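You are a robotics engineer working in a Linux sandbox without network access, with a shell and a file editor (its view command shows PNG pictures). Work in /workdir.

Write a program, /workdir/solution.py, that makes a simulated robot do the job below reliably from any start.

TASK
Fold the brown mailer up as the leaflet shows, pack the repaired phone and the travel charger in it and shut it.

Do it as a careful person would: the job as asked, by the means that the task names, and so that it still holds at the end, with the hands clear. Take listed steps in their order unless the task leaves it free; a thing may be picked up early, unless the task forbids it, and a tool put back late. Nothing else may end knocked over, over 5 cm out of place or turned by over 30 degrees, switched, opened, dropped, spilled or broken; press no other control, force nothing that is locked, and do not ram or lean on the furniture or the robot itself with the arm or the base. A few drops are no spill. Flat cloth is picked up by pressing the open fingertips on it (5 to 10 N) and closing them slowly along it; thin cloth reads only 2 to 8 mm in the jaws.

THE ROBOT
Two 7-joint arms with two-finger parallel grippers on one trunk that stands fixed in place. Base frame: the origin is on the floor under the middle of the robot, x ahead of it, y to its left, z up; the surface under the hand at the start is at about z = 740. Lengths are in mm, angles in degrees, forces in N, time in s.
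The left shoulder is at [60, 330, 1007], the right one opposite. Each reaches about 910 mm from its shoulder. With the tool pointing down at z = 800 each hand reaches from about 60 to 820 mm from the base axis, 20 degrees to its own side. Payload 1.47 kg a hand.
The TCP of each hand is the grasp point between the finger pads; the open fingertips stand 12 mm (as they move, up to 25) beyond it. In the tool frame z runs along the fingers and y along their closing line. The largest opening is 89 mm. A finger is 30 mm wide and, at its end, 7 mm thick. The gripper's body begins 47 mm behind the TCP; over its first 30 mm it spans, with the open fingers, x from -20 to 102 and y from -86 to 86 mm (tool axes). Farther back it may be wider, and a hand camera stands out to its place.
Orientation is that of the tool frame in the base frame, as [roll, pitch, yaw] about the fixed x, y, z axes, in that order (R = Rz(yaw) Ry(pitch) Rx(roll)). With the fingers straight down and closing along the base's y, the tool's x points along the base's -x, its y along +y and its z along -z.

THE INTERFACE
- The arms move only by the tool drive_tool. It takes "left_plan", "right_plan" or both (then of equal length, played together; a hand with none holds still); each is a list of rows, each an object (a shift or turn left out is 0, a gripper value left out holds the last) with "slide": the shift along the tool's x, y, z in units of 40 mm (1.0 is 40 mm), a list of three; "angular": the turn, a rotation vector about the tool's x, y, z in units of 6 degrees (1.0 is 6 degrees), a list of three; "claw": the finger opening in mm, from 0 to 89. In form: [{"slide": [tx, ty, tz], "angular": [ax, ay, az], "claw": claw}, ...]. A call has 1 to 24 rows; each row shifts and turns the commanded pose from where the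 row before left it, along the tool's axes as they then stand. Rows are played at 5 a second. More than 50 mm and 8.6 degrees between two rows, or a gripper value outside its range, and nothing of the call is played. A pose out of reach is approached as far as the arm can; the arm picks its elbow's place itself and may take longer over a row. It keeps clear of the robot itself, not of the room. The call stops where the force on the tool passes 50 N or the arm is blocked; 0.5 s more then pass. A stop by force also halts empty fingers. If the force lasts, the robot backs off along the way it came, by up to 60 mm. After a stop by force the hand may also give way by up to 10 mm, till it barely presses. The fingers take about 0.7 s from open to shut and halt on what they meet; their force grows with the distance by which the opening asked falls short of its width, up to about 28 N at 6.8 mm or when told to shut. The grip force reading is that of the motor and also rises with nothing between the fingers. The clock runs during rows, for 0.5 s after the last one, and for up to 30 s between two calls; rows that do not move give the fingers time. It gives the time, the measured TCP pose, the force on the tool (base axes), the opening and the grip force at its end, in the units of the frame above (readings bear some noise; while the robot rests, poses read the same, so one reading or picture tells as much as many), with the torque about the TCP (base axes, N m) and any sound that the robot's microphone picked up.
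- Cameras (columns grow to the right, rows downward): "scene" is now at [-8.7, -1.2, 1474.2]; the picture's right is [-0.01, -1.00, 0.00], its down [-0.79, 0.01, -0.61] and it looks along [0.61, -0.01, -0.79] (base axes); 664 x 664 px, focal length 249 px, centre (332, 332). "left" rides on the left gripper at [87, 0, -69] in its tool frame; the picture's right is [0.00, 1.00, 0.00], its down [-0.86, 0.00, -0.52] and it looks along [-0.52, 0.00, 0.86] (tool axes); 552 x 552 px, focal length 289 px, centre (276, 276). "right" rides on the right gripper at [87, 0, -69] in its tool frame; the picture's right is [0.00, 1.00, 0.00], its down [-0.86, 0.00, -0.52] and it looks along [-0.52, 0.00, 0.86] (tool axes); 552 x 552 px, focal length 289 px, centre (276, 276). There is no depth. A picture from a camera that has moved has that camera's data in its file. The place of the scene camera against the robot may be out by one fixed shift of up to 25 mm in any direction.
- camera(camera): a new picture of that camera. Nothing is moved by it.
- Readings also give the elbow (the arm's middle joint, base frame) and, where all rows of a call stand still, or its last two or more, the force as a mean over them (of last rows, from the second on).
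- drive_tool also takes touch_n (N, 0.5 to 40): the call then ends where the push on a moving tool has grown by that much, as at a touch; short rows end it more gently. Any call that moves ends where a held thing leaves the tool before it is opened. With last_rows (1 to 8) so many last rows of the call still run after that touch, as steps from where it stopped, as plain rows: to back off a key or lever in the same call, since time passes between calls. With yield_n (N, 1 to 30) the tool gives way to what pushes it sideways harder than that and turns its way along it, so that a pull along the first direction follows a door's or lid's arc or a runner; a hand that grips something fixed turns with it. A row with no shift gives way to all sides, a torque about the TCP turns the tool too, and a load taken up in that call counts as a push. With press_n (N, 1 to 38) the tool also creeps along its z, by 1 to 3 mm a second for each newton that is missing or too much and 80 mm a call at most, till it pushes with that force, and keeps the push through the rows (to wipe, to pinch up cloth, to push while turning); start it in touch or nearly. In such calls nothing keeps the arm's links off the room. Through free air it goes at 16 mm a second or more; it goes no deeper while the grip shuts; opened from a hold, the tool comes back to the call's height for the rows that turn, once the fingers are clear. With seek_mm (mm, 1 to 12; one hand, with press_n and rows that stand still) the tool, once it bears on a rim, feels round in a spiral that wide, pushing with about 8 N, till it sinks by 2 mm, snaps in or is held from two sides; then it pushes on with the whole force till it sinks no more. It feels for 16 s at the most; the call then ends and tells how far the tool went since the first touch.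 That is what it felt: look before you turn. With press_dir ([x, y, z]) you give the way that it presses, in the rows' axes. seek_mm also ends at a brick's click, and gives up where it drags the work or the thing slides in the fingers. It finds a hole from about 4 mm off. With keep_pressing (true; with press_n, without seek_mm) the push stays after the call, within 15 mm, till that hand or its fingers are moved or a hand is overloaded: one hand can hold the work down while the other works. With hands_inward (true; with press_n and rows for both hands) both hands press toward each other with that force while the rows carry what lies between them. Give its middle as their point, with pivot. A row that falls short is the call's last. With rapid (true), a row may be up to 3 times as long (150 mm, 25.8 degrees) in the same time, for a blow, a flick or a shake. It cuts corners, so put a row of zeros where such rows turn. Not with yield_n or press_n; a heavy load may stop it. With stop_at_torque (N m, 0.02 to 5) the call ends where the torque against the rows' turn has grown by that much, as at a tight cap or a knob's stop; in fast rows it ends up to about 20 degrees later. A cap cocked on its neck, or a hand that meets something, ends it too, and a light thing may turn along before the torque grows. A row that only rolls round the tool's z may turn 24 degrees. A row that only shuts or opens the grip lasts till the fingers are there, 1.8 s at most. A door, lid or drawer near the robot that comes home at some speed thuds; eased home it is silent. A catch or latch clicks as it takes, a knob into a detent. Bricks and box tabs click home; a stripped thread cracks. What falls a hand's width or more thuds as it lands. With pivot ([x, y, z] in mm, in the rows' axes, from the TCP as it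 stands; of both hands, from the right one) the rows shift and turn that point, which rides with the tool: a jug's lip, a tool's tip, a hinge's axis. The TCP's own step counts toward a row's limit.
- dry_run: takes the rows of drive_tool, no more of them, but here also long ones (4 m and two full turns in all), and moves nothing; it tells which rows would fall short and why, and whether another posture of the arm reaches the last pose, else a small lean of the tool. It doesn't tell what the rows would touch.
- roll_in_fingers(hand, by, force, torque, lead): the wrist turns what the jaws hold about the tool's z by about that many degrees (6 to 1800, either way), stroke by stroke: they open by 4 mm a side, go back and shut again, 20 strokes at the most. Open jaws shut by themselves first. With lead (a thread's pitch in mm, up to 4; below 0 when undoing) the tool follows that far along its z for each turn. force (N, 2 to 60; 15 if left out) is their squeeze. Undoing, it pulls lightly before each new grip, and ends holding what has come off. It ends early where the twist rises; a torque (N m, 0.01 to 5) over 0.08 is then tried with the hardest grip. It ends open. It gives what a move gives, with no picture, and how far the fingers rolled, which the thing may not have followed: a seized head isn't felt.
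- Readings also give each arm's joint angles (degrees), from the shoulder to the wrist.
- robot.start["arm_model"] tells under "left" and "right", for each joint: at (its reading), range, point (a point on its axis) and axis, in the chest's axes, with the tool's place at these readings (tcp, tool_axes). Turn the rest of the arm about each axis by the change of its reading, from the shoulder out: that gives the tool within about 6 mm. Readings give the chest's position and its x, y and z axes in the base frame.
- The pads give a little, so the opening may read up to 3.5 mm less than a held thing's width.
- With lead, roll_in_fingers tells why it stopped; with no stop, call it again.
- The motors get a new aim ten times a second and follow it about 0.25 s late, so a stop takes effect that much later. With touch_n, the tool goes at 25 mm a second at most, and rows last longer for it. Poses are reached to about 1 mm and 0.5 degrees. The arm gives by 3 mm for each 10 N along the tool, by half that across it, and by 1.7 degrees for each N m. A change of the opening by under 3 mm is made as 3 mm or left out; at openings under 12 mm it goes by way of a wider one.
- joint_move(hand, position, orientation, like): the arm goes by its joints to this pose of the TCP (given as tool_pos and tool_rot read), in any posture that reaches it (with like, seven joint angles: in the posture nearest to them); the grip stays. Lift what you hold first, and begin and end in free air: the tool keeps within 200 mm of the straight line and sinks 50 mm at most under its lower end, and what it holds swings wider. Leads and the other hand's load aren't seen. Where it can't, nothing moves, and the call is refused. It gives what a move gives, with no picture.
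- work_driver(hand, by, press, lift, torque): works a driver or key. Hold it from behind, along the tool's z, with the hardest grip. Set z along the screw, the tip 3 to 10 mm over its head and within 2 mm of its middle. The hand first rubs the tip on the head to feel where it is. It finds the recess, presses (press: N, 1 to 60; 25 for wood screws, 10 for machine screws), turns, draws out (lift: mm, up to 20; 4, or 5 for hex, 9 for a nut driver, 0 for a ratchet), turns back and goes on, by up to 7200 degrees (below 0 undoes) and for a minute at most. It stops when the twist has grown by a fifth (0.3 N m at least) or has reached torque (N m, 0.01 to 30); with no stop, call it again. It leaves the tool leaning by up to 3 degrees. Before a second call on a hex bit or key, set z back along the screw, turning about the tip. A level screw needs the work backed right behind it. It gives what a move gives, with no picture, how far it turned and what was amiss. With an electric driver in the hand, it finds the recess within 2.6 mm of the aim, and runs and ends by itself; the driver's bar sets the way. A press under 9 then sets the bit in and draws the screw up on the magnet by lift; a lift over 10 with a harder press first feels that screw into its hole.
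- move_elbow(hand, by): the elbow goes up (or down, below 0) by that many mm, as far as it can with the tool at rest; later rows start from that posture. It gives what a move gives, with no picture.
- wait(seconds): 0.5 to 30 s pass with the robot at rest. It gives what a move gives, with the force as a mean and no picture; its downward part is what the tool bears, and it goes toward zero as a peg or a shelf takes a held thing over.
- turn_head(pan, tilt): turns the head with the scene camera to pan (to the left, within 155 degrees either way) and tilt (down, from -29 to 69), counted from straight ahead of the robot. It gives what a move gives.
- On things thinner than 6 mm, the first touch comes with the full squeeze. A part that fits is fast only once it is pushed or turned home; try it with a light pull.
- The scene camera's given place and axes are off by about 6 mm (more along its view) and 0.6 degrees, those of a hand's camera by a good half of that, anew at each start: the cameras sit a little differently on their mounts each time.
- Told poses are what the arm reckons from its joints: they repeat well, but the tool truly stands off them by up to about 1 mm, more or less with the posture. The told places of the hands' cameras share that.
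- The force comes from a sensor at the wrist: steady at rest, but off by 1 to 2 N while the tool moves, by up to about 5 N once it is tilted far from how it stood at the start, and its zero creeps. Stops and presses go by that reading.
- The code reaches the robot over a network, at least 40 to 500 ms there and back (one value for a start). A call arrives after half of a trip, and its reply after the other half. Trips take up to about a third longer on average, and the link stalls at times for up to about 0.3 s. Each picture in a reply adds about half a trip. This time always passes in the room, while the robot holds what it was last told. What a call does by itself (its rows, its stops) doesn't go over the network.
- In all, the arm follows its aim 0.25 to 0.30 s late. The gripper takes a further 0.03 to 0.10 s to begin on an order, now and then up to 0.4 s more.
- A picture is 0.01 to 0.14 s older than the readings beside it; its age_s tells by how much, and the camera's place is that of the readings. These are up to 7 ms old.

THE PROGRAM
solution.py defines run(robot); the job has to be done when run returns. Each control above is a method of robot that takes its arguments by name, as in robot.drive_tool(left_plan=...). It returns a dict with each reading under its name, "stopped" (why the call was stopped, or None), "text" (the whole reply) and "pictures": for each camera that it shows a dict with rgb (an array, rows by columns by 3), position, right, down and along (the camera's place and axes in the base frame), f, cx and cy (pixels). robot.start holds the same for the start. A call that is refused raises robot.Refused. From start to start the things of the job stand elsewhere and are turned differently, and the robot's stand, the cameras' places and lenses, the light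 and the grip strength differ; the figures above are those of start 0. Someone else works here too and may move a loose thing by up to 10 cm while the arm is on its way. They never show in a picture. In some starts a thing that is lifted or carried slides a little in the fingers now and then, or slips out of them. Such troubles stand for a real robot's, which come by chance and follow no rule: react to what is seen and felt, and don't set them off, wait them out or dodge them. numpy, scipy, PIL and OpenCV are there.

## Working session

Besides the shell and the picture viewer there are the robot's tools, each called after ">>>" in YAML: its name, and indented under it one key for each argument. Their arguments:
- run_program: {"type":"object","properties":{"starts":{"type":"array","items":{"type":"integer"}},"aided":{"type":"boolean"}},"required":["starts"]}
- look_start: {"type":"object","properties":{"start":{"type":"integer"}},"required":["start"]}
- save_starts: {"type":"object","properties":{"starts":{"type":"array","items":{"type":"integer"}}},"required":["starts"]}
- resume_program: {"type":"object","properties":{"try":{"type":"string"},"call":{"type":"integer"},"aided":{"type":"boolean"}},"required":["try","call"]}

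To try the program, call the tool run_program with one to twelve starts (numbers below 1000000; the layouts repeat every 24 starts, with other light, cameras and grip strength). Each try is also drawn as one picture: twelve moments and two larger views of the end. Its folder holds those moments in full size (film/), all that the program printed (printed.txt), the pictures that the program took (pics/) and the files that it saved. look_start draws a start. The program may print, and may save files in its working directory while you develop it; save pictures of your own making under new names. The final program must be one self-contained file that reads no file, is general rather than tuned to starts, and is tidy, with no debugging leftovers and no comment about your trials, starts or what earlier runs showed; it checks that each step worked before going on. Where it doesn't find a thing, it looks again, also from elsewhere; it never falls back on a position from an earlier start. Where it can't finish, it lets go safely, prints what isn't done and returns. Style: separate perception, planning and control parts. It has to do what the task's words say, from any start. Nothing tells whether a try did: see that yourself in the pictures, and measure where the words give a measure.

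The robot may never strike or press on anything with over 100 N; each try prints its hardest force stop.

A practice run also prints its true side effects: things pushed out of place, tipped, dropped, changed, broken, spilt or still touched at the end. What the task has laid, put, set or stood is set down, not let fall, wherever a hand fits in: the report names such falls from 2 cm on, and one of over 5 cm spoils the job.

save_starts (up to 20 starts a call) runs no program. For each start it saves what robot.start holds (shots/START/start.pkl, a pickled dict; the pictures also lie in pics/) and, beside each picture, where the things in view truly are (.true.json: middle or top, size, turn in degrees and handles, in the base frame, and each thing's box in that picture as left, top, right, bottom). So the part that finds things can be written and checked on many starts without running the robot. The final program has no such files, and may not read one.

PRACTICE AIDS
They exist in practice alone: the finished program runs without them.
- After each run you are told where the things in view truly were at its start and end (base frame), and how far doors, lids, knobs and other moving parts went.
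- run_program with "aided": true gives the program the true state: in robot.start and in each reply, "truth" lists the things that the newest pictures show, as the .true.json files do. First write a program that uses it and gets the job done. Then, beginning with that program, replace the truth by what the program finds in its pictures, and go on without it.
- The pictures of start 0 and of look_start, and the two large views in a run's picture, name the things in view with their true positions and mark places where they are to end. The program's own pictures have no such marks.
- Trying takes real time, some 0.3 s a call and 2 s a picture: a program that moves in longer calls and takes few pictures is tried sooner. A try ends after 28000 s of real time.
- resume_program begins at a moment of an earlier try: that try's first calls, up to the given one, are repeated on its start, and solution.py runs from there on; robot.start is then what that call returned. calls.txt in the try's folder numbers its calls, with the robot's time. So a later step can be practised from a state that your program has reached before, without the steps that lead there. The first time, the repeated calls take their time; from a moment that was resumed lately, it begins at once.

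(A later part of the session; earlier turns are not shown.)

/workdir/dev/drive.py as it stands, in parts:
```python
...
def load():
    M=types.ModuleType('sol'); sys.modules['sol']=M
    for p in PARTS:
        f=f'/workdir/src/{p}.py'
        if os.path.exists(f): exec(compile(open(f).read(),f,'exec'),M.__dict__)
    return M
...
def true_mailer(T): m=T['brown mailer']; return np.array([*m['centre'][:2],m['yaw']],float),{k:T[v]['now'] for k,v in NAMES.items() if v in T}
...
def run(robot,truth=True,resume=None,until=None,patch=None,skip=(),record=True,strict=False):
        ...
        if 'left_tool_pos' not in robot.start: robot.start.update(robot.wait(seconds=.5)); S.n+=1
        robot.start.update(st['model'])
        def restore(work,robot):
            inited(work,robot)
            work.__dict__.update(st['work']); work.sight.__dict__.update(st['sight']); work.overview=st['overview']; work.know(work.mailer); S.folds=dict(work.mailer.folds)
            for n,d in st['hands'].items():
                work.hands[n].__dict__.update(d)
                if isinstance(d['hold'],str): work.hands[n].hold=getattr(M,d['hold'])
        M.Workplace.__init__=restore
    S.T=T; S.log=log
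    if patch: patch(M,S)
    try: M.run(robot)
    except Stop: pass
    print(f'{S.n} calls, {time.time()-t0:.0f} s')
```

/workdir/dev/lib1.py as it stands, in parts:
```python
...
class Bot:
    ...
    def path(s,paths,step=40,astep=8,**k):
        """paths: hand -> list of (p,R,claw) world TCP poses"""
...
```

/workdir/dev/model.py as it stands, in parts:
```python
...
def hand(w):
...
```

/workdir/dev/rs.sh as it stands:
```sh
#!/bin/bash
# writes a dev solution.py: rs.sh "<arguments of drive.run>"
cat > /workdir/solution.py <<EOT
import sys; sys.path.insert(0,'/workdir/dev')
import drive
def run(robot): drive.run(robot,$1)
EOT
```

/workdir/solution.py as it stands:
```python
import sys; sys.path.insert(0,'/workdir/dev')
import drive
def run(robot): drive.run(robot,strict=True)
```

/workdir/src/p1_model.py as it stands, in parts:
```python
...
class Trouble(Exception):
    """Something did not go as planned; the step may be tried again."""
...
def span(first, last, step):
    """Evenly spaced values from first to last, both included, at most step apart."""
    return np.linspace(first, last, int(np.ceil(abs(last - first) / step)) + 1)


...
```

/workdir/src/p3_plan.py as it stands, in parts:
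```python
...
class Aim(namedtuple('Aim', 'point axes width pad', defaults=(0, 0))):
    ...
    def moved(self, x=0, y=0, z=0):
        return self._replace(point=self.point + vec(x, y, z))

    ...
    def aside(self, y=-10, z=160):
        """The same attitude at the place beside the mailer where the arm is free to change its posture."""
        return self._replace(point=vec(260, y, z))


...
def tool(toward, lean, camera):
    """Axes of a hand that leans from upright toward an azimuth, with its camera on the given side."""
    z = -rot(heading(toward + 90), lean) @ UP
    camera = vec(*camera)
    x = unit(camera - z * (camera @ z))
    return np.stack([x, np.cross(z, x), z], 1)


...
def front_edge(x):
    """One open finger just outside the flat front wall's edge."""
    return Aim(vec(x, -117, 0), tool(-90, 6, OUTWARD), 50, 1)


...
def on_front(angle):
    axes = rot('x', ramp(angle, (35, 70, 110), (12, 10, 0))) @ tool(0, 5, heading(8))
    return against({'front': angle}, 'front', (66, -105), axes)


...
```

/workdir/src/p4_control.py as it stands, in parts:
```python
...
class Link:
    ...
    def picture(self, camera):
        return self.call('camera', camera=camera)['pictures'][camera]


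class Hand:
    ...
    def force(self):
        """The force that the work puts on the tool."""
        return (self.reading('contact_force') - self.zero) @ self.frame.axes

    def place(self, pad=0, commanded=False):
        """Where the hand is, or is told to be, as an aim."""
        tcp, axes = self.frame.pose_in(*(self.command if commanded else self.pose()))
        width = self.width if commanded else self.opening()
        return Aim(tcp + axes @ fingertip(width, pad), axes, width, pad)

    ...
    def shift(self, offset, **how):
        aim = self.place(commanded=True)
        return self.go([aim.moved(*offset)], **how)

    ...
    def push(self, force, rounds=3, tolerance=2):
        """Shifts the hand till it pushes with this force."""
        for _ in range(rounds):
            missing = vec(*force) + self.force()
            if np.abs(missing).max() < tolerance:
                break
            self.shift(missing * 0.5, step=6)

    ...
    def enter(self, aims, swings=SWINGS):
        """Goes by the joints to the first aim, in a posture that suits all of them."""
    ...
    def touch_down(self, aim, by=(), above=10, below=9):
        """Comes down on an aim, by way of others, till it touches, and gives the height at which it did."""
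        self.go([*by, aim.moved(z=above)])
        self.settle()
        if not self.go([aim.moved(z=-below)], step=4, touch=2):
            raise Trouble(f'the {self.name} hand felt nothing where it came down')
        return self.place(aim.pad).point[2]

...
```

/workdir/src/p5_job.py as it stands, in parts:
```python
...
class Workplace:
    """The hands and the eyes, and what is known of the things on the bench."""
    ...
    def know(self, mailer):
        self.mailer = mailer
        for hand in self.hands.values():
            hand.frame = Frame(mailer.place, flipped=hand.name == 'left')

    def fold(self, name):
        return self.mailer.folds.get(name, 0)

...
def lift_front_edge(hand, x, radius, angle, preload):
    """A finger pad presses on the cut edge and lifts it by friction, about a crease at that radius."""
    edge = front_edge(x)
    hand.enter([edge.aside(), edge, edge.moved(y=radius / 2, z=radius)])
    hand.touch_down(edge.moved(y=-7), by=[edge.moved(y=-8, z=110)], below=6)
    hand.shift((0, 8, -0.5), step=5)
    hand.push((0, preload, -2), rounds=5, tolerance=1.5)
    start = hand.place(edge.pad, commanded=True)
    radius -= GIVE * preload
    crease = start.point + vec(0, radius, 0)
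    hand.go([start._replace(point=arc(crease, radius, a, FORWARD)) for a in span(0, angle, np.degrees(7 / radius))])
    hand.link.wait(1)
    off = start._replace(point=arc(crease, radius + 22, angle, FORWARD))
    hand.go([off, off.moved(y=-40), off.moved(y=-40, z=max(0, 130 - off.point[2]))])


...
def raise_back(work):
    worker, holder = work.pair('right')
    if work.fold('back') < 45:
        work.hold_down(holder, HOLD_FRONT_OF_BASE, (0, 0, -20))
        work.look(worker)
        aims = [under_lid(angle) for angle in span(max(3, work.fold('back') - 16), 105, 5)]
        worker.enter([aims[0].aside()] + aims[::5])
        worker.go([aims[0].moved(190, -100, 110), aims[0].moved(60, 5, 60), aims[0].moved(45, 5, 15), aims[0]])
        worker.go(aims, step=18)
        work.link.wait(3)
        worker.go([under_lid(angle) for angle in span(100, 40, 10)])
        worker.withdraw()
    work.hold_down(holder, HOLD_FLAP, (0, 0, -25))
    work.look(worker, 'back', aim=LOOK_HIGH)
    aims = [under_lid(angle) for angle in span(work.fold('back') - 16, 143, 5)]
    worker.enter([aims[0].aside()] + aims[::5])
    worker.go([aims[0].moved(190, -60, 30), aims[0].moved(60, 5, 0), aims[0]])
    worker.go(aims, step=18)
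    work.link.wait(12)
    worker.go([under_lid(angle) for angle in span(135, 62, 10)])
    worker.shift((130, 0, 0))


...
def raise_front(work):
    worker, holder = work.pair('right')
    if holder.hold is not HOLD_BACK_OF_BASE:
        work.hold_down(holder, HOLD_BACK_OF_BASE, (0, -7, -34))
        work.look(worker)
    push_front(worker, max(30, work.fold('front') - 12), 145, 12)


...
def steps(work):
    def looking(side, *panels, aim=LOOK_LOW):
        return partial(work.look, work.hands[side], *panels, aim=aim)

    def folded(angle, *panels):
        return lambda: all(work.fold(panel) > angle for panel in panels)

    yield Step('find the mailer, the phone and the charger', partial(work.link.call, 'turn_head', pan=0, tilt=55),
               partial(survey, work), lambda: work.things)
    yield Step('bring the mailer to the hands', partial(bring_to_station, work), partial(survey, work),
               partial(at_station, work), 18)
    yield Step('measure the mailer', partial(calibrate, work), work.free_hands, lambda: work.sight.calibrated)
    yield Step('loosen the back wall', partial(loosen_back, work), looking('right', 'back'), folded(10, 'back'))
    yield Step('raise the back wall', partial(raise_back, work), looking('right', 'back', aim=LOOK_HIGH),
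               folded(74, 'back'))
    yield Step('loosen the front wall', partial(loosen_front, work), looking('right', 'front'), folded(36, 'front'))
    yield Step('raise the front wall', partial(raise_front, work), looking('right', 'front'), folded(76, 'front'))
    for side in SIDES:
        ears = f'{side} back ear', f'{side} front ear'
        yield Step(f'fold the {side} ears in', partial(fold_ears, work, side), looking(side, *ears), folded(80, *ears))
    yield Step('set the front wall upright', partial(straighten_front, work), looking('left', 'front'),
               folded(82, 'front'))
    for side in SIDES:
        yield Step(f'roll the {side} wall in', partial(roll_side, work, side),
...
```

```bash
cd /workdir; python - <<'E'
import re
p='src/p5_job.py'; s=open(p).read()
s=s.replace("""    hand.shift((0, 8, -0.5), step=5)
    hand.push((0, preload, -2), rounds=5, tolerance=1.5)
    start""","""    hand.shift((0, 0, 1))
    hand.shift((0, 10, 0), step=5)
    hand.push((0, preload, 0), rounds=5, tolerance=1.5)
    if abs(hand.place(edge.pad).point[1] - edge.point[1]) > 5:
        raise Trouble('the finger did not find the edge of the card')
    start""")
s=s.replace("span(max(3, work.fold('back') - 16), 105, 5)","span(max(4, work.fold('back') - 16), 105, 5)")
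open(p,'w').write(s)
E
cd dev; python smoke.py; ./rs.sh "resume='064_start12/state_199.pkl',strict=True"
```

```text
undefined: ['Sight', 'View']
4 8 16   trouble in loosen the back wall : the finger did not find the edge of the card
29 50   trouble in loosen the front wall : the finger did not find the edge of the card
31 13 31 32 13 44 43 27 28 21 22 19 28 = 459
```

>>> resume_program:
  try: "064_start12"
  call: 199
  aided: true

```text
start 12: the program ran to its end; ended at 470 s after 35 calls; force stops 2, the hardest at 55 N; side effects: mailer is still touched; picture: runs/065_start12/film.png
truly, at the start (base frame, mm): brown mailer middle [623.0, 78.0, 741.0], turned 29.0 degrees; repaired phone middle [699.0, -265.0, 748.0], turned -5.0 degrees; brown mailer inside top [621.0, 82.0, 743.0], turned 29.0 degrees; travel charger middle [714.0, -73.0, 750.0], turned -22.0 degrees; brown mailer back wall middle [580.0, 154.0, 741.0], turned to -0.0 degrees (shut 90.0, open 0.0); brown mailer lid middle [538.0, 228.0, 741.0], turned to -0.0 degrees (shut 90.0, open 0.0); brown mailer right back ear middle [686.0, 212.0, 741.0], turned to 0.0 degrees (shut 90.0, open 0.0); brown mailer right lid wing middle [634.0, 283.0, 741.0], turned to 0.0 degrees (shut 90.0, open 0.0); brown mailer tuck flap middle [498.0, 300.0, 741.0], turned to -0.0 degrees (shut 90.0, open 0.0); brown mailer left lid wing middle [443.0, 175.0, 741.0], turned to 0.0 degrees (shut 90.0, open 0.0); brown mailer left back ear middle [477.0, 94.0, 741.0], turned to 0.0 degrees (shut 90.0, open 0.0); brown mailer right outer wall middle [736.0, 141.0, 741.0], turned to -0.0 degrees (shut 90.0, open 0.0); brown mailer right wall top middle [765.0, 158.0, 741.0], turned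 to 0.0 degrees (shut 90.0, open 0.0); brown mailer left outer wall middle [511.0, 15.0, 741.0], turned to -0.0 degrees (shut 90.0, open 0.0); brown mailer front wall middle [666.0, 3.0, 741.0], turned to 0.0 degrees (shut 90.0, open 0.0); brown mailer right inner wall middle [794.0, 174.0, 741.0], turned to 0.0 degrees (shut 90.0, open 0.0)
truly, at the end (base frame, mm): brown mailer middle [441.0, 14.0, 741.0], turned -86.0 degrees; repaired phone middle [659.0, -260.0, 748.0], turned -5.0 degrees; brown mailer inside top [445.0, 15.0, 743.0], turned -86.0 degrees; travel charger middle [560.0, -259.0, 750.0], turned -22.0 degrees; brown mailer back wall middle [505.0, 18.0, 771.0], turned to 76.0 degrees (shut 90.0, open 0.0); brown mailer right front ear middle [372.0, -110.0, 763.0], turned to 0.2 degrees (shut 90.0, open 0.0); brown mailer front wall middle [364.0, 9.0, 763.0], turned to 46.2 degrees (shut 90.0, open 0.0); brown mailer left back ear middle [497.0, 138.0, 770.0], turned to -1.1 degrees (shut 90.0, open 0.0); brown mailer left outer wall middle [433.0, 143.0, 742.0], turned to 0.0 degrees (shut 90.0, open 0.0); brown mailer lid middle [524.0, 20.0, 854.0], turned to 1.1 degrees (shut 90.0, open 0.0); brown mailer left front ear middle [357.0, 129.0, 763.0], turned to 0.5 degrees (shut 90.0, open 0.0); brown mailer left wall top middle [431.0, 177.0, 742.0], turned to -0.1 degrees (shut 90.0, open 0.0); brown mailer left lid wing middle [518.0, 129.0, 855.0], turned to 0.1 degrees (shut 90.0, open 0.0); brown mailer right outer wall middle [449.0, -114.0, 742.0], turned to 0.0 degrees (shut 90.0, open 0.0); brown mailer right back ear middle [513.0, -101.0, 770.0], turned to -1.1 degrees (shut 90.0, open 0.0); brown mailer right wall top middle [451.0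, -148.0, 742.0], turned to 0.1 degrees (shut 90.0, open 0.0)
truly, parts that move: brown mailer back wall turns from 90 (shut) to 0 (open) degrees: -0 at the start, -0 to 100.5 on the way, 76 at the end; brown mailer lid turns from 90 (shut) to 0 (open) degrees: -0 at the start, -0.4 to 12.1 on the way, 1.1 at the end; brown mailer right back ear turns from 90 (shut) to 0 (open) degrees: 0 at the start, -1.2 to 0.1 on the way, -1.1 at the end; brown mailer right lid wing turns from 90 (shut) to 0 (open) degrees: 0 at the start, 0 to 0.2 on the way, 0.2 at the end; brown mailer tuck flap turns from 90 (shut) to 0 (open) degrees: -0 at the start, -0 to 1 on the way, 1 at the end; brown mailer left lid wing turns from 90 (shut) to 0 (open) degrees: 0 at the start, 0 to 0.2 on the way, 0.1 at the end; brown mailer left back ear turns from 90 (shut) to 0 (open) degrees: 0 at the start, -3.1 to 0.1 on the way, -1.1 at the end; brown mailer right outer wall turns from 90 (shut) to 0 (open) degrees: -0 at the start, -0.4 to 2.5 on the way, 0 at the end
199 loosen the front wall: F=46 B=76
231 TROUBLE the right hand was stopped: stopped in row 11 (right hand): the force on the tool passed its limit at 55 N (the readings are from after the stop); the commanded pose is now the measured one
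234 calls, 81 s
```

```bash
cd /workdir/runs/065_start12; cut -c1-250 log.txt
```

```text
=== loosen the front wall (resume at 199)
200 t400 hold_down:42 drive l[193.9  -7.1   7. ] w89 F[-0.1  0.8  0.8] B=79 L=1 T=1 LBE=-1 RBE=-1 box=(-19,-9,2) phone=(659,-260,8,-5,t0) charger=(560,-259,10,-22,t0) 
201 t400 hold_down:42 drive l[194.   -7.4  11.9] w89 F[-0.1 -0.2 -0.4] B=78 box=(-20,-9,2) 
202 t403 hold_down:42 drive l[259.9 -11.1 148.7] w89 F[-0.2 -0.2 -0.5]  
203 t408 hold_down:43 joint l[259.9  -9.9 160. ] w89 F[0.5 0.1 0.3] q[ -91   41  110  137  -42   67 -134]  
204 t410 hold_down:43 drive l[49.3 11.3 13.6] w89 F[0.1 0.4 0.1]  
205 t412 hold_down:43 drive l[49.5 12.2  2.8] w89 F[ 0.2 -0.5  0.2] B=76 box=(-19,-9,2) touch
206 t413 hold_down:43 drive l[48.4 12.1  2.2] w90 F[ 8.8 -3.8 33.1]  
207 t414 hold_down:43 drive l[49.6 12.3  2.3] w90 F[ 0.4  7.6 26.5]  
208 t415 hold_down:43 drive l[49.6 12.3  2.1] w90 F[ 2.5  5.1 35.3]  
209 t416 hold_down:43 drive l[49.8 12.2  2.1] w90 F[ 0.2  6.1 32.5]  
210 t417 hold_down:43 drive l[49.9 12.2  2.1] w90 F[ 0.8  5.6 34.7]  
211 t418 look:34 joint r[259.7  -9.8 159.7] w89 F[-0.1 -0.2  0. ] q[ -94   54  106  137  -42   64 -143] [lF[ 1  5 35]]  
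212 t420 look:35 drive r[120.6 -39.8 190.7] w89 F[-0.2  0.4 -0.3] [lF[ 1  6 34]]  
213 t420 view:28 camer [lF[ 1  6 34]]  
214 t422 look:37 drive r[260.4 -10.3 190.1] w89 F[-0.1 -0.2  0.1] [lF[ 1  6 33]]  
   SEEN 1 follow_mailer [442.  14. -87.] B=76 (0.0s)
215 t423 lift_front_edge:185 drive r[276.3 -11.5 180.1] w50 F[-0.3  0.2 -0.1] [lF[ 2  6 33]] box=(0,0,0) 
216 t429 lift_front_edge:185 joint r[260.   14.5 162.7] w50 F[-0.1  0.3  0. ] q[ 11 -11   1 138  -1  48 100] [lF[ 2  6 33]]  
217 t432 lift_front_edge:186 drive r[ 45.6 -97.5  11.3] w50 F[ 0.3 -0.2  0.1] [lF[ 2  6 33]]  
218 t434 lift_front_edge:186 drive r[ 45.3 -98.6   2.8] w50 F[0.  0.  0.3] [lF[ 2  5 33]]  touch
219 t436 lift_front_edge:187 drive r[ 45.5 -99.1   3.8] w50 F[-0.2  0.1 -0.1] [lF[ 2  6 33]]  
220 t437 lift_front_edge:188 drive r[ 45.4 -91.9   3.4] w50 F[-0.9 -3.1 -0.6] [lF[ 2  5 33]]  
221 t438 lift_front_edge:189 drive r[ 45.1 -90.5   2.8] w52 F[  2.1 -10.    5.6] [lF[ 2  6 33]]  
222 t439 lift_front_edge:189 drive r[ 45.2 -90.7   3.5] w52 F[ -1.1 -10.8  -0.4] [lF[ 2  6 33]] F=1 
223 t442 lift_front_edge:195 drive r[ 45.  -32.5  62.7] w51 F[ 1.6 -3.4  6.2] [lF[ 2  6 33]] F=89 box=(0,0,1) 
224 t444 lift_front_edge:196 wait [lF[ 2  6 33]]  
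225 t445 lift_front_edge:198 drive r[ 45.4 -72.9 132.5] w50 F[ 0.3  0.2 -0.2] [lF[ 2  6 33]] F=46 
226 t448 look:33 drive r[260.5 -51.  211.8] w50 F[-0.2  0.2  0.7] [lF[ 2  5 34]]  
227 t449 look:34 drive r[270.7 -58.9 222.3] w89 F[0.1 0.2 0. ] [lF[ 2  6 33]]  
228 t455 look:34 joint r[259.6 -10.4 159.9] w89 F[0.  0.2 0.2] q[ -91   54  105  136  -42   64 -142] [lF[ 2  5 33]]  
229 t457 look:35 drive r[121.  -39.7 190.5] w89 F[-0.1  0.2 -0.5] [lF[ 2  5 33]]  
230 t457 view:28 camer [lF[ 2  5 33]]  
231 t459 look:37 drive r[261.9 -10.  190. ] w89 F[ 0.1 -0.  -0.2] [lF[ 3  5 34]]  
   SEEN 2 follow_mailer [442.  14. -86.] F=46 B=76 (0.0s)
=== raise the front wall (resume at 231)
232 t461 push_front:249 drive r[256.9 -13.8 178.8] w0 F[ 0.1 -0.  -0.2] [lF[ 2  5 33]] box=(0,0,0) 
233 t467 push_front:249 joint r[260.5  -9.6 160.3] w0 F[ 0.   0.  -0.5] q[ 10 -20   0 148   6  39  84] [lF[ 2  5 34]]  
234 t470 push_front:250 drive r[  65.2 -124.9    1.9] w0 F[-0.4  0.1  2.6] [lF[ 1 -2  4]] box=(-0,-1,0) stopped in row 11 (right hand): the force on the tool passed its limit at 55 N (the readings are from after the stop); the command
   TROUBLE the right hand was stopped: stopped in row 11 (right hand): the force on the tool passed its limit at 55 N (the readings are from after the stop); the commanded pose is now the measured one
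```

View /workdir/runs/065_start12/film.png

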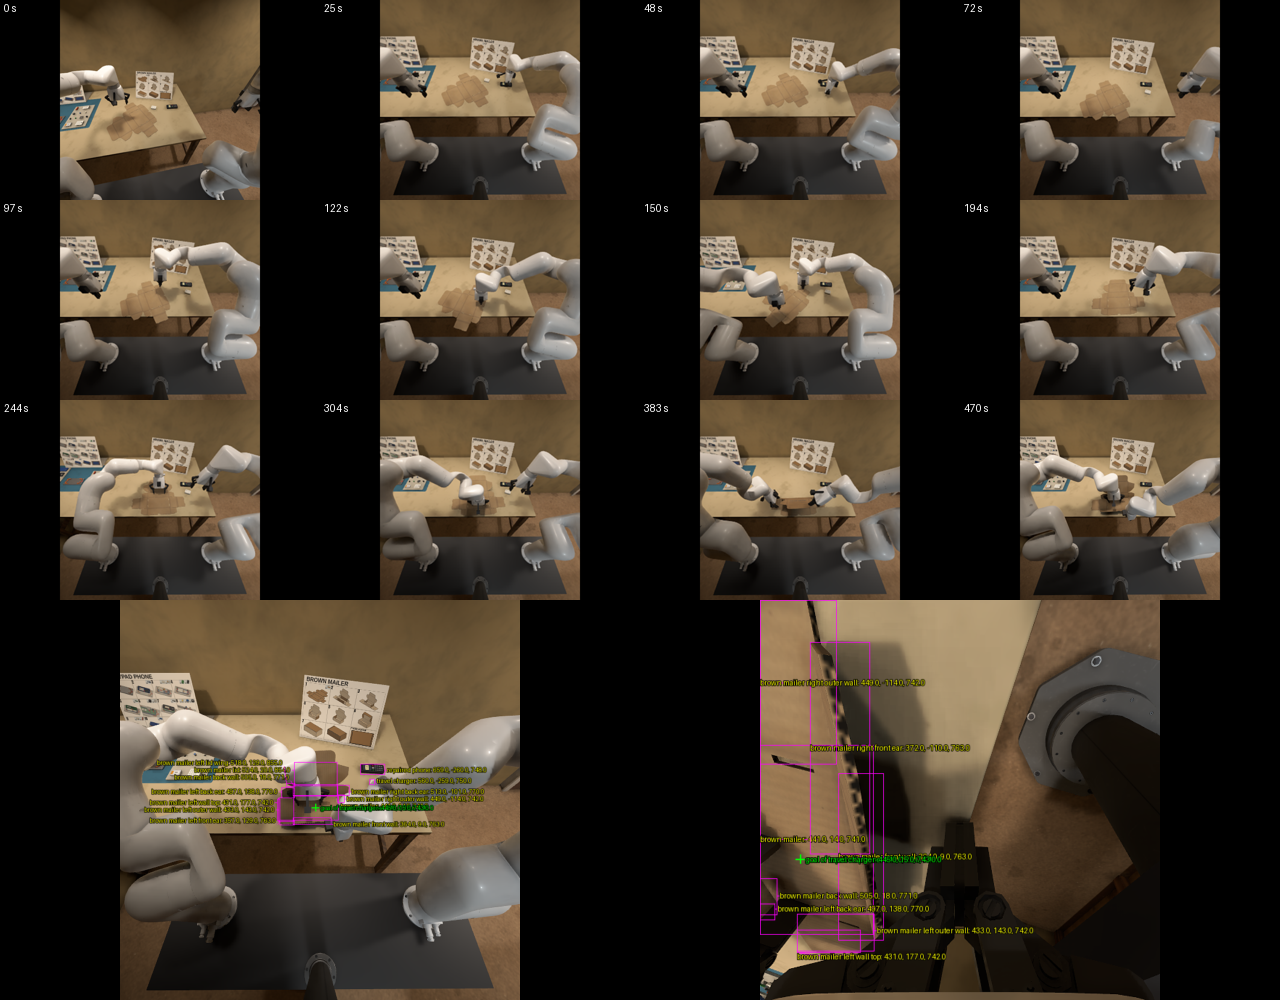

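```bash
cd /workdir/dev; python - <<'E'
import drive,numpy as np
M=drive.load()
for a in (30,34,38,42,46,50,55,60,70,80,90,100,120,145): 
    A=M.on_front(a); print(a,A.point,A.axes[:,2].round(2), 'low',(A.point+M.SHUT_FINGERS@A.axes.T)[:,2].min().round(1))
for a in (4,10,15,21,25): 
    for f in (M.under_lid,M.under_flap): A=f(a); print(f.__name__,a,A.point,'low',(A.point+M.SHUT_FINGERS@A.axes.T)[:,2].min().round(1))
E
grep -n "def front" -A16 steps3.py steps2.py | cut -c1-220 | head -70
```

```text
30 [  66.  -116.9   -6.3] [-0.1  0.2 -1. ] low -8.6
34 [  66.  -114.9    1.5] [-0.1  0.2 -1. ] low -0.8
38 [  66.  -113.3    7.4] [-0.1  0.2 -1. ] low 5.2
42 [  66.  -111.2   13. ] [-0.1  0.2 -1. ] low 10.8
46 [  66.  -108.8   18.3] [-0.1  0.2 -1. ] low 16.1
50 [  66.  -106.    23.1] [-0.1  0.2 -1. ] low 20.9
55 [  66.  -103.2   27.9] [-0.1  0.2 -1. ] low 25.7
60 [ 66.  -99.1  32.8] [-0.1  0.2 -1. ] low 30.6
70 [ 66.  -90.6  40.5] [-0.1  0.2 -1. ] low 38.4
80 [ 66.  -81.5  46.2] [-0.1  0.1 -1. ] low 44.3
90 [ 66.  -71.9  49.9] [-0.1  0.1 -1. ] low 48.1
100 [ 66.  -58.2  50.9] [-0.1  0.  -1. ] low 49.3
120 [ 66.  -40.3  48. ] [-0.1  0.  -1. ] low 46.7
145 [ 66.  -20.9  35.1] [-0.1  0.  -1. ] low 33.7
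under_lid 4 [ 62.  246.   14.6] low 0.5
under_flap 4 [212.2 -30.  -22.2] low -31.3
under_lid 10 [ 62.  243.6  34.3] low 20.4
under_flap 10 [213. -30.  -6.] low -15.1
under_lid 15 [ 62.  240.   50.5] low 36.7
under_flap 15 [212.4 -30.    6.4] low -2.7
under_lid 21 [ 62.  233.9  69.4] low 55.8
under_flap 21 [210.2 -28.2  20.7] low 11.7
under_lid 25 [ 62.  228.7  81.6] low 68.1
under_flap 25 [208.1 -26.9  29.7] low 20.8
steps2.py:29:def frontwall(b):
steps2.py-30-    holdat(b,L,(-43,12,0),toolR(-90),89,(0,-7,-34))
steps2.py-31-    P=lambda a,gap=0: frontpt(a,gap)[:2]; R=toolR(0,-90,6)
steps2.py-32-    b.enter(Rt,[(V(200,-60,130),R),(V(45,-125,0),R)]+[P(a) for a in (36,70,110,140)]); b.go(Rt,(45,-110,100),R)
steps2.py-33-    flift(b,Rt,(45,-117,0),(0,-1,0),60.5,88,0,pre=12,dwell=5)
steps2.py-34-    b.push(L,(0,0,-25))
steps2.py-35-    p,R=P(36)
steps2.py-36-    b.seq(Rt,[(p+V(0,-25,60),R,0),(p+V(0,-18,0),R),(p,R)]); b.show('under','r')
steps2.py-37-    for a0,a1 in ((35,60),(60,120),(120,130),(130,140)):
steps2.py-38-        b.seq(Rt,[P(a) for a in range(a0+5,a1+1,5)],step=10); b.show(f'a{a1}','r')
steps2.py-39-    b.call('wait',seconds=12)
steps2.py-40-    p,R=P(70); b.seq(Rt,[P(a) for a in range(130,69,-10)]+[(p+V(0,-10,70),R)],step=15); b.show('rest')
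steps2.py-41-def holdbase(b,sx,F=(0,0,-25)):
steps2.py-42-    h=hands(sx)[1]; (p,R),=mirror([(V(-40,-3,0),aim(sph(180,20),V(-1,0,0)))],sx)
steps2.py-43-    holdat(b,h,p,R,0,V(*F)*V(sx,1,1))
steps2.py-44-def ears(b,sx):
steps2.py-45-    h=hands(sx)[0]
--
steps2.py:76:def frontpush(b):
steps2.py-77-    P=lambda a,gap=0: frontpt(a,gap)[:2]
steps2.py-78-    b.push(L,(0,0,-25)); p,R=P(36)
steps2.py-79-    b.seq(Rt,[(p+V(0,-25,60),R,0),(p+V(0,-18,0),R),(p,R)]); b.show('under','r')
steps2.py-80-    for a0,a1 in ((35,60),(60,120),(120,130),(130,140),(140,145)):
steps2.py-81-        b.seq(Rt,[P(a) for a in range(a0+5,a1+1,5)],step=10); b.show(f'a{a1}','r')
steps2.py-82-    b.call('wait',seconds=12)
steps2.py-83-    p,R=P(70); b.seq(Rt,[P(a) for a in range(130,69,-10)]+[(p+V(0,-10,70),R)],step=15); b.show('rest')
steps2.py-84-def sidelift(b,sx):
steps2.py-85-    h=hands(sx)[0]; clear_hand(b,h); b.claw(h,50)
steps2.py-86-    way=mirror([(V(240,0,130),sideR(6)),(V(210,0,0),sideR(6))]+[raisept(a) for a in (25,60,90)]+ROLL[::2]+[(V(92,0,30),sideR(0))],sx)
steps2.py-87-    b.enter(h,[a[:2] for a in way],psis=(60,))
steps2.py-88-    flift2(b,h,(sx*226.3,-3,0),(sx,0,0),128,60,-90,pre=8)
steps2.py-89-def roll(b,sx):
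steps2.py-90-    h=hands(sx)[0]; sd=SD*sx; p,R,_=raisept(22)
steps2.py-91-    b.seq(h,mirror([(p+V(45,0,80),R,0),(p+V(25,0,0),R),(p,R)],sx),sd); b.show('under',h[0],sd)
steps2.py-92-    for a0,a1 in ((20,60),(60,90)):
```

```bash
cd /workdir; python - <<'E'
p='src/p5_job.py'; s=open(p).read()
s=s.replace("max(30, work.fold('front') - 12), 145","max(39, work.fold('front') - 10), 145")
open(p,'w').write(s)
p='dev/drive.py'; s=open(p).read()
s=s.replace("""        M.Workplace.__init__=restore""","""            if 'truth' in robot.start and truth:
                work.link.picture('scene'); work.know(M.Mailer(*true_mailer(T)))
        M.Workplace.__init__=restore""")
open(p,'w').write(s)
E
cd dev; python smoke.py x
```

```text
undefined: ['View', 'Sight']
```

>>> resume_program:
  try: "064_start12"
  call: 199
  aided: true

```text
start 12: the program ran to its end; ended at 443 s after 27 calls; force stops 0; side effects: mailer is still touched; mailer left side is still touched; picture: runs/066_start12/film.png
truly, at the start (base frame, mm): brown mailer middle [623.0, 78.0, 741.0], turned 29.0 degrees; repaired phone middle [699.0, -265.0, 748.0], turned -5.0 degrees; brown mailer inside top [621.0, 82.0, 743.0], turned 29.0 degrees; travel charger middle [714.0, -73.0, 750.0], turned -22.0 degrees; brown mailer back wall middle [580.0, 154.0, 741.0], turned to -0.0 degrees (shut 90.0, open 0.0); brown mailer lid middle [538.0, 228.0, 741.0], turned to -0.0 degrees (shut 90.0, open 0.0); brown mailer right back ear middle [686.0, 212.0, 741.0], turned to 0.0 degrees (shut 90.0, open 0.0); brown mailer right lid wing middle [634.0, 283.0, 741.0], turned to 0.0 degrees (shut 90.0, open 0.0); brown mailer tuck flap middle [498.0, 300.0, 741.0], turned to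 -0.0 degrees (shut 90.0, open 0.0); brown mailer left lid wing middle [443.0, 175.0, 741.0], turned to 0.0 degrees (shut 90.0, open 0.0); brown mailer left back ear middle [477.0, 94.0, 741.0], turned to 0.0 degrees (shut 90.0, open 0.0); brown mailer right outer wall middle [736.0, 141.0, 741.0], turned to -0.0 degrees (shut 90.0, open 0.0); brown mailer right wall top middle [765.0, 158.0, 741.0], turned to 0.0 degrees (shut 90.0, open 0.0); brown mailer left outer wall middle [511.0, 15.0, 741.0], turned to -0.0 degrees (shut 90.0, open 0.0); brown mailer front wall middle [666.0, 3.0, 741.0], turned to 0.0 degrees (shut 90.0, open 0.0); brown mailer right inner wall middle [794.0, 174.0, 741.0], turned to 0.0 degrees (shut 90.0, open 0.0)
truly, at the end (base frame, mm): brown mailer middle [442.0, 14.0, 741.0], turned -87.0 degrees; brown mailer inside top [446.0, 14.0, 743.0], turned -87.0 degrees; travel charger middle [560.0, -259.0, 750.0], turned -22.0 degrees; brown mailer front wall middle [356.0, 9.0, 741.0], turned to 0.0 degrees (shut 90.0, open 0.0); brown mailer back wall middle [505.0, 17.0, 772.0], turned to 78.1 degrees (shut 90.0, open 0.0); brown mailer left outer wall middle [435.0, 142.0, 742.0], turned to 0.0 degrees (shut 90.0, open 0.0); brown mailer right front ear middle [363.0, -111.0, 742.0], turned to 0.2 degrees (shut 90.0, open 0.0); brown mailer left back ear middle [499.0, 137.0, 770.0], turned to -1.1 degrees (shut 90.0, open 0.0); brown mailer right outer wall middle [450.0, -115.0, 742.0], turned to 0.1 degrees (shut 90.0, open 0.0); brown mailer left wall top middle [433.0, 176.0, 742.0], turned to -0.1 degrees (shut 90.0, open 0.0); brown mailer left front ear middle [350.0, 129.0, 742.0], turned to 0.5 degrees (shut 90.0, open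 0.0); brown mailer lid middle [522.0, 18.0, 855.0], turned to 1.2 degrees (shut 90.0, open 0.0); brown mailer left inner wall middle [432.0, 209.0, 742.0], turned to 0.1 degrees (shut 90.0, open 0.0); brown mailer right back ear middle [512.0, -103.0, 770.0], turned to -1.1 degrees (shut 90.0, open 0.0); brown mailer right inner wall middle [453.0, -182.0, 742.0], turned to 0.1 degrees (shut 90.0, open 0.0); brown mailer right lid wing middle [528.0, -91.0, 856.0], turned to 0.2 degrees (shut 90.0, open 0.0)
truly, parts that move: brown mailer back wall turns from 90 (shut) to 0 (open) degrees: -0 at the start, -0 to 79 on the way, 78.1 at the end; brown mailer lid turns from 90 (shut) to 0 (open) degrees: -0 at the start, -0 to 1.3 on the way, 1.2 at the end; brown mailer right back ear turns from 90 (shut) to 0 (open) degrees: 0 at the start, -1.2 to 0 on the way, -1.1 at the end; brown mailer right lid wing turns from 90 (shut) to 0 (open) degrees: 0 at the start, 0 to 0.2 on the way, 0.2 at the end; brown mailer tuck flap turns from 90 (shut) to 0 (open) degrees: -0 at the start, -0 to 1 on the way, 1 at the end; brown mailer left lid wing turns from 90 (shut) to 0 (open) degrees: 0 at the start, 0 to 0.1 on the way, 0.1 at the end; brown mailer left back ear turns from 90 (shut) to 0 (open) degrees: 0 at the start, -1.2 to 0 on the way, -1.1 at the end; brown mailer right outer wall turns from 90 (shut) to 0 (open) degrees: -0 at the start, -0 to 0.1 on the way, 0.1 at the end
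200 TROUBLE the finger did not find the edge of the card
226 calls, 43 s
```

```bash
cd /workdir/runs/066_start12; cut -c1-250 log.txt
```

```text
200 t398 run:460 camer [lF[-1 -4 25]] B=79 L=1 T=1 LBE=-1 RBE=-1 box=(-19,-5,2) phone=(659,-260,8,-5,t0) charger=(560,-259,10,-22,t0) 
=== loosen the front wall (resume at 200)
201 t400 hold_down:42 drive l[174.7   3.7   6.9] w89 F[0. 1. 1.] box=(-0,-4,0) 
202 t401 hold_down:42 drive l[174.9   3.3  11.8] w89 F[ 0.1  0.  -0.5] B=78 box=(-1,-4,0) 
203 t403 hold_down:42 drive l[260.2 -10.3 149.2] w89 F[-0.   0.1 -0.3]  
204 t408 hold_down:43 joint l[260.4 -10.5 160. ] w89 F[0.7 0.1 0.2] q[ -98   42  114  140  -42   67 -134] box=(-0,-4,0) 
205 t410 hold_down:43 drive l[48.5 11.1 13.3] w89 F[-0.1 -0.2  0.1]  
206 t412 hold_down:43 drive l[49.9 12.6  2.8] w89 F[0.1 0.3 0.9] box=(-0,-3,0) touch
207 t413 hold_down:43 drive l[48.6 12.7  2. ] w90 F[ 8.7 -4.9 35. ]  
208 t414 hold_down:43 drive l[50.  12.9  2.2] w90 F[ 1.   6.1 27.4]  
209 t415 hold_down:43 drive l[50.  12.8  2.1] w90 F[ 2.2  6.  33.5]  
210 t416 hold_down:43 drive l[50.  12.8  2.1] w90 F[ 1.1  5.9 35.1]  
211 t417 hold_down:43 drive l[50.  12.8  2.1] w90 F[ 0.4  6.4 32.8]  
212 t418 look:34 joint r[260.3  -9.7 159.9] w89 F[ 0.1 -0.   0.2] q[ -90   53  105  136  -41   64 -143] [lF[ 0  6 33]]  
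213 t421 look:35 drive r[119.6 -40.3 190.2] w89 F[-0.1  0.  -0.3] [lF[ 1  6 33]]  
214 t421 view:28 camer [lF[ 1  6 33]]  
215 t423 look:37 drive r[258.4 -10.1 190.5] w89 F[-0.1  0.3 -0.2] [lF[ 0  6 33]]  
   SEEN 1 follow_mailer [443.  14. -87.] B=78 (0.0s)
216 t425 lift_front_edge:185 drive r[257.4  -6.7 180.2] w50 F[-0.1  0.1  0. ] [lF[ 1  6 33]] box=(0,0,0) 
217 t431 lift_front_edge:185 joint r[259.7  14.8 162.9] w50 F[-0.3 -0.3  0.1] q[ 10 -11   2 138  -1  47 100] [lF[ 1  6 33]] box=(-0,-1,0) 
218 t434 lift_front_edge:186 drive r[  44.7 -100.2   12.5] w50 F[ 0.7  0.3 -0.7] [lF[ 1  6 34]]  
219 t435 lift_front_edge:186 drive r[  45.2 -100.4    1.6] w50 F[-0.8 -3.8  0. ] [lF[ 1  6 33]]  touch
220 t436 lift_front_edge:187 drive r[ 45.6 -98.3   3.6] w50 F[-0.5 -0.1  0.6] [lF[ 1  6 33]]  
221 t438 lift_front_edge:188 drive r[ 45.  -89.    5.8] w50 F[-0.2 -2.1  4.3] [lF[ 1  6 33]]  
222 t438 lift_front_edge:189 drive r[ 44.9 -84.2   6. ] w50 F[-0.4 -0.9  1.9] [lF[ 1  6 33]]  
223 t440 lift_front_edge:189 drive r[ 44.8 -78.5   6.7] w50 F[-0.9  0.   0.7] [lF[ 1  6 33]]  
224 t441 lift_front_edge:189 drive r[ 45.1 -72.3   7.2] w50 F[-0.6  0.2  0.4] [lF[ 1  6 33]]  
225 t442 lift_front_edge:189 drive r[ 43.8 -66.4   7.6] w50 F[-0.4  0.   0.3] [lF[ 1  6 33]]  
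226 t443 lift_front_edge:189 drive r[ 44.3 -60.5   7.9] w50 F[-0.5 -0.2  0.4] [lF[ 1  6 33]]  
   TROUBLE the finger did not find the edge of the card
```

```bash
cd /workdir; python - <<'E'
p='src/p5_job.py'; s=open(p).read()
s=s.replace("""    hand.shift((0, 0, 1))
    hand.shift((0, 10, 0), step=5)
    hand.push((0, preload, 0), rounds=5, tolerance=1.5)
""","""    hand.shift((0, 9, -0.5), step=3)
    hand.push((0, preload, 1), rounds=5, tolerance=1.5)
""")
s=s.replace("folded(10, 'back'))","folded(10, 'back'), 5)").replace("looking('right', 'front'), folded(36, 'front'))","looking('right', 'front'), folded(36, 'front'),\n               5)")
open(p,'w').write(s)
E
cd dev; python smoke.py x
```

```text
undefined: ['Sight', 'View']
```

>>> resume_program:
  try: "064_start12"
  call: 199
  aided: true

```text
start 12: the program ran to its end; ended at 439 s after 25 calls; force stops 0; side effects: mailer is still touched; mailer left side is still touched; picture: runs/067_start12/film.png
truly, at the start (base frame, mm): brown mailer middle [623.0, 78.0, 741.0], turned 29.0 degrees; repaired phone middle [699.0, -265.0, 748.0], turned -5.0 degrees; brown mailer inside top [621.0, 82.0, 743.0], turned 29.0 degrees; travel charger middle [714.0, -73.0, 750.0], turned -22.0 degrees; brown mailer back wall middle [580.0, 154.0, 741.0], turned to -0.0 degrees (shut 90.0, open 0.0); brown mailer lid middle [538.0, 228.0, 741.0], turned to -0.0 degrees (shut 90.0, open 0.0); brown mailer right back ear middle [686.0, 212.0, 741.0], turned to 0.0 degrees (shut 90.0, open 0.0); brown mailer right lid wing middle [634.0, 283.0, 741.0], turned to 0.0 degrees (shut 90.0, open 0.0); brown mailer tuck flap middle [498.0, 300.0, 741.0], turned to -0.0 degrees (shut 90.0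, open 0.0); brown mailer left lid wing middle [443.0, 175.0, 741.0], turned to 0.0 degrees (shut 90.0, open 0.0); brown mailer left back ear middle [477.0, 94.0, 741.0], turned to 0.0 degrees (shut 90.0, open 0.0); brown mailer right outer wall middle [736.0, 141.0, 741.0], turned to -0.0 degrees (shut 90.0, open 0.0); brown mailer right wall top middle [765.0, 158.0, 741.0], turned to 0.0 degrees (shut 90.0, open 0.0); brown mailer left outer wall middle [511.0, 15.0, 741.0], turned to -0.0 degrees (shut 90.0, open 0.0); brown mailer front wall middle [666.0, 3.0, 741.0], turned to 0.0 degrees (shut 90.0, open 0.0); brown mailer right inner wall middle [794.0, 174.0, 741.0], turned to 0.0 degrees (shut 90.0, open 0.0)
truly, at the end (base frame, mm): brown mailer middle [442.0, 14.0, 741.0], turned -87.0 degrees; brown mailer inside top [446.0, 14.0, 743.0], turned -87.0 degrees; travel charger middle [560.0, -259.0, 750.0], turned -22.0 degrees; brown mailer front wall middle [356.0, 9.0, 741.0], turned to 0.0 degrees (shut 90.0, open 0.0); brown mailer back wall middle [505.0, 17.0, 772.0], turned to 78.2 degrees (shut 90.0, open 0.0); brown mailer left outer wall middle [435.0, 142.0, 742.0], turned to 0.0 degrees (shut 90.0, open 0.0); brown mailer right front ear middle [363.0, -111.0, 742.0], turned to 0.2 degrees (shut 90.0, open 0.0); brown mailer left back ear middle [499.0, 137.0, 770.0], turned to -1.2 degrees (shut 90.0, open 0.0); brown mailer right outer wall middle [449.0, -115.0, 742.0], turned to 0.1 degrees (shut 90.0, open 0.0); brown mailer left wall top middle [433.0, 176.0, 742.0], turned to -0.1 degrees (shut 90.0, open 0.0); brown mailer left front ear middle [350.0, 129.0, 742.0], turned to 0.5 degrees (shut 90.0, open 0.0); brown mailer lid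 middle [521.0, 18.0, 855.0], turned to 1.2 degrees (shut 90.0, open 0.0); brown mailer left inner wall middle [432.0, 209.0, 742.0], turned to 0.1 degrees (shut 90.0, open 0.0); brown mailer right back ear middle [512.0, -103.0, 770.0], turned to -1.2 degrees (shut 90.0, open 0.0); brown mailer right inner wall middle [453.0, -182.0, 742.0], turned to 0.1 degrees (shut 90.0, open 0.0); brown mailer right lid wing middle [527.0, -91.0, 856.0], turned to 0.2 degrees (shut 90.0, open 0.0)
truly, parts that move: brown mailer back wall turns from 90 (shut) to 0 (open) degrees: -0 at the start, -0 to 79 on the way, 78.2 at the end; brown mailer lid turns from 90 (shut) to 0 (open) degrees: -0 at the start, -0 to 1.3 on the way, 1.2 at the end; brown mailer right back ear turns from 90 (shut) to 0 (open) degrees: 0 at the start, -1.2 to 0 on the way, -1.2 at the end; brown mailer right lid wing turns from 90 (shut) to 0 (open) degrees: 0 at the start, 0 to 0.2 on the way, 0.2 at the end; brown mailer tuck flap turns from 90 (shut) to 0 (open) degrees: -0 at the start, -0 to 1 on the way, 1 at the end; brown mailer left lid wing turns from 90 (shut) to 0 (open) degrees: 0 at the start, 0 to 0.1 on the way, 0.1 at the end; brown mailer left back ear turns from 90 (shut) to 0 (open) degrees: 0 at the start, -1.2 to 0 on the way, -1.2 at the end; brown mailer right outer wall turns from 90 (shut) to 0 (open) degrees: -0 at the start, -0 to 0.1 on the way, 0.1 at the end
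200 TROUBLE the finger did not find the edge of the card
224 calls, 41 s
```

```bash
cd /workdir/runs/067_start12; tail -12 log.txt | cut -c1-250
```

```text
   SEEN 1 follow_mailer [442.  14. -87.] B=78 (0.0s)
215 t422 lift_front_edge:185 drive r[257.5  -5.9 180.4] w50 F[-0.6  0.1  0. ] [lF[ 2  5 34]] box=(0,0,0) 
216 t428 lift_front_edge:185 joint r[260.2  14.8 162.7] w50 F[-0.5  0.   0.4] q[  7 -11   5 138   0  47  99] [lF[ 2  5 34]]  
217 t430 lift_front_edge:186 drive r[  43.7 -100.3   13.5] w50 F[ 0.   0.2 -0.3] [lF[ 2  5 33]]  
218 t432 lift_front_edge:186 drive r[ 45.  -98.5   2.8] w50 F[ 0.2 -0.   0.6] [lF[ 2  5 34]]  touch
219 t434 lift_front_edge:187 drive r[ 44.8 -94.8   2.4] w52 F[ 0.9 -8.5  4.9] [lF[ 2  5 33]]  
220 t435 lift_front_edge:188 drive r[ 45.7 -87.7   5.7] w50 F[-1.   0.2  1.6] [lF[ 2  5 33]]  
221 t436 lift_front_edge:188 drive r[ 45.2 -81.7   6. ] w50 F[-0.4 -0.9  0.4] [lF[ 2  5 34]]  
222 t437 lift_front_edge:188 drive r[ 45.5 -76.3   6.2] w50 F[ 0.1 -0.3 -0.1] [lF[ 2  5 33]]  
223 t438 lift_front_edge:188 drive r[ 44.9 -70.4   6.9] w50 F[ 0.1 -0.3  0.1] [lF[ 2  5 34]]  
224 t438 lift_front_edge:188 drive r[ 44.7 -64.3   7.1] w50 F[-0.  -0.3  0. ] [lF[ 2  5 34]]  
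   TROUBLE the finger did not find the edge of the card
```

```bash
cd /workdir; cat > dev/x1.py <<'E'
import numpy as np
def patch(M,S):
    def lift(hand,x,radius,angle,preload):
        edge=M.front_edge(x)
        hand.enter([edge.aside(), edge, edge.moved(y=radius / 2, z=radius)])
        hand.go([edge.moved(y=-8,z=110)])
        for lean in (6,4):
          edge=M.front_edge(x)._replace(axes=M.tool(-90,lean,M.OUTWARD),width=50 if lean==6 else 66)
          for h,dy in ((0.2,-7),(0.5,-7),(0.8,-7),(1.2,-7),(1.6,-7),(0.5,-5),(0.8,-9),(0.2,-5)):
            hand.go([edge.moved(y=dy,z=10)])
            floor=hand.touch_down(edge.moved(y=dy),below=6); f0=hand.force()
            hand.go([edge.moved(y=dy,z=floor+h)]); p1=hand.place(1).point; f1=hand.force()
            hand.go([edge.moved(y=3,z=floor+h)],step=2); p2=hand.place(1).point; f2=hand.force()
            hand.shift((0,3,0),step=1.5); p3=hand.place(1).point; f3=hand.force()
            S.log.write(f'X {lean} h{h} dy{dy} floor{floor:.1f} {f0} | {p1[1:]} {f1[1:]} | {p2[1:]} {f2[1:]} | {p3[1:]} {f3[1:]}\n')
            hand.go([edge.moved(y=dy,z=p3[2]+.5)],step=4)
        raise __import__('drive').Stop
    M.lift_front_edge=lift
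E
cat > solution.py <<'E'
import sys; sys.path.insert(0,'/workdir/dev')
import drive,x1
def run(robot): drive.run(robot,resume='064_start12/state_199.pkl',patch=x1.patch)
E
```

```text
(no output)
```

>>> resume_program:
  try: "064_start12"
  call: 199
  aided: true

```text
start 12: the program ran to its end; ended at 577 s after 131 calls; force stops 0; side effects: mailer is still touched; mailer left side is still touched; picture: runs/068_start12/film.png
truly, at the start (base frame, mm): brown mailer middle [623.0, 78.0, 741.0], turned 29.0 degrees; repaired phone middle [699.0, -265.0, 748.0], turned -5.0 degrees; brown mailer inside top [621.0, 82.0, 743.0], turned 29.0 degrees; travel charger middle [714.0, -73.0, 750.0], turned -22.0 degrees; brown mailer back wall middle [580.0, 154.0, 741.0], turned to -0.0 degrees (shut 90.0, open 0.0); brown mailer lid middle [538.0, 228.0, 741.0], turned to -0.0 degrees (shut 90.0, open 0.0); brown mailer right back ear middle [686.0, 212.0, 741.0], turned to 0.0 degrees (shut 90.0, open 0.0); brown mailer right lid wing middle [634.0, 283.0, 741.0], turned to 0.0 degrees (shut 90.0, open 0.0); brown mailer tuck flap middle [498.0, 300.0, 741.0], turned to -0.0 degrees (shut 90.0, open 0.0); brown mailer left lid wing middle [443.0, 175.0, 741.0], turned to 0.0 degrees (shut 90.0, open 0.0); brown mailer left back ear middle [477.0, 94.0, 741.0], turned to 0.0 degrees (shut 90.0, open 0.0); brown mailer right outer wall middle [736.0, 141.0, 741.0], turned to -0.0 degrees (shut 90.0, open 0.0); brown mailer right wall top middle [765.0, 158.0, 741.0], turned to 0.0 degrees (shut 90.0, open 0.0); brown mailer left outer wall middle [511.0, 15.0, 741.0], turned to -0.0 degrees (shut 90.0, open 0.0); brown mailer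 front wall middle [666.0, 3.0, 741.0], turned to 0.0 degrees (shut 90.0, open 0.0); brown mailer right inner wall middle [794.0, 174.0, 741.0], turned to 0.0 degrees (shut 90.0, open 0.0)
truly, at the end (base frame, mm): brown mailer middle [442.0, 13.0, 741.0], turned -87.0 degrees; repaired phone middle [659.0, -260.0, 748.0], turned -5.0 degrees; brown mailer inside top [446.0, 13.0, 743.0], turned -87.0 degrees; brown mailer front wall middle [355.0, 8.0, 742.0], turned to 0.1 degrees (shut 90.0, open 0.0); brown mailer back wall middle [505.0, 16.0, 771.0], turned to 77.9 degrees (shut 90.0, open 0.0); brown mailer right front ear middle [363.0, -112.0, 742.0], turned to 0.2 degrees (shut 90.0, open 0.0); brown mailer left outer wall middle [435.0, 142.0, 742.0], turned to 0.0 degrees (shut 90.0, open 0.0); brown mailer left back ear middle [498.0, 136.0, 770.0], turned to -1.1 degrees (shut 90.0, open 0.0); brown mailer left wall top middle [433.0, 175.0, 742.0], turned to -0.1 degrees (shut 90.0, open 0.0); brown mailer left front ear middle [350.0, 128.0, 742.0], turned to 0.5 degrees (shut 90.0, open 0.0); brown mailer right outer wall middle [449.0, -116.0, 742.0], turned to 0.1 degrees (shut 90.0, open 0.0); brown mailer lid middle [521.0, 17.0, 855.0], turned to 1.1 degrees (shut 90.0, open 0.0); brown mailer left inner wall middle [431.0, 209.0, 741.0], turned to 0.1 degrees (shut 90.0, open 0.0); brown mailer right back ear middle [511.0, -104.0, 770.0], turned to -1.1 degrees (shut 90.0, open 0.0); brown mailer right inner wall middle [452.0, -183.0, 742.0], turned to 0.1 degrees (shut 90.0, open 0.0); brown mailer right lid wing middle [527.0, -92.0, 856.0], turned to 0.2 degrees (shut 90.0, open 0.0)
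truly, parts that move: brown mailer back wall turns from 90 (shut) to 0 (open) degrees: -0 at the start, -0 to 79 on the way, 77.9 at the end; brown mailer lid turns from 90 (shut) to 0 (open) degrees: -0 at the start, -0 to 1.3 on the way, 1.1 at the end; brown mailer right back ear turns from 90 (shut) to 0 (open) degrees: 0 at the start, -1.2 to 0 on the way, -1.1 at the end; brown mailer right lid wing turns from 90 (shut) to 0 (open) degrees: 0 at the start, 0 to 0.2 on the way, 0.2 at the end; brown mailer tuck flap turns from 90 (shut) to 0 (open) degrees: -0 at the start, -0 to 1 on the way, 1 at the end; brown mailer left lid wing turns from 90 (shut) to 0 (open) degrees: 0 at the start, 0 to 0.1 on the way, 0.1 at the end; brown mailer left back ear turns from 90 (shut) to 0 (open) degrees: 0 at the start, -1.2 to 0 on the way, -1.1 at the end; brown mailer right outer wall turns from 90 (shut) to 0 (open) degrees: -0 at the start, -0 to 0.1 on the way, 0.1 at the end
330 calls, 224 s
```

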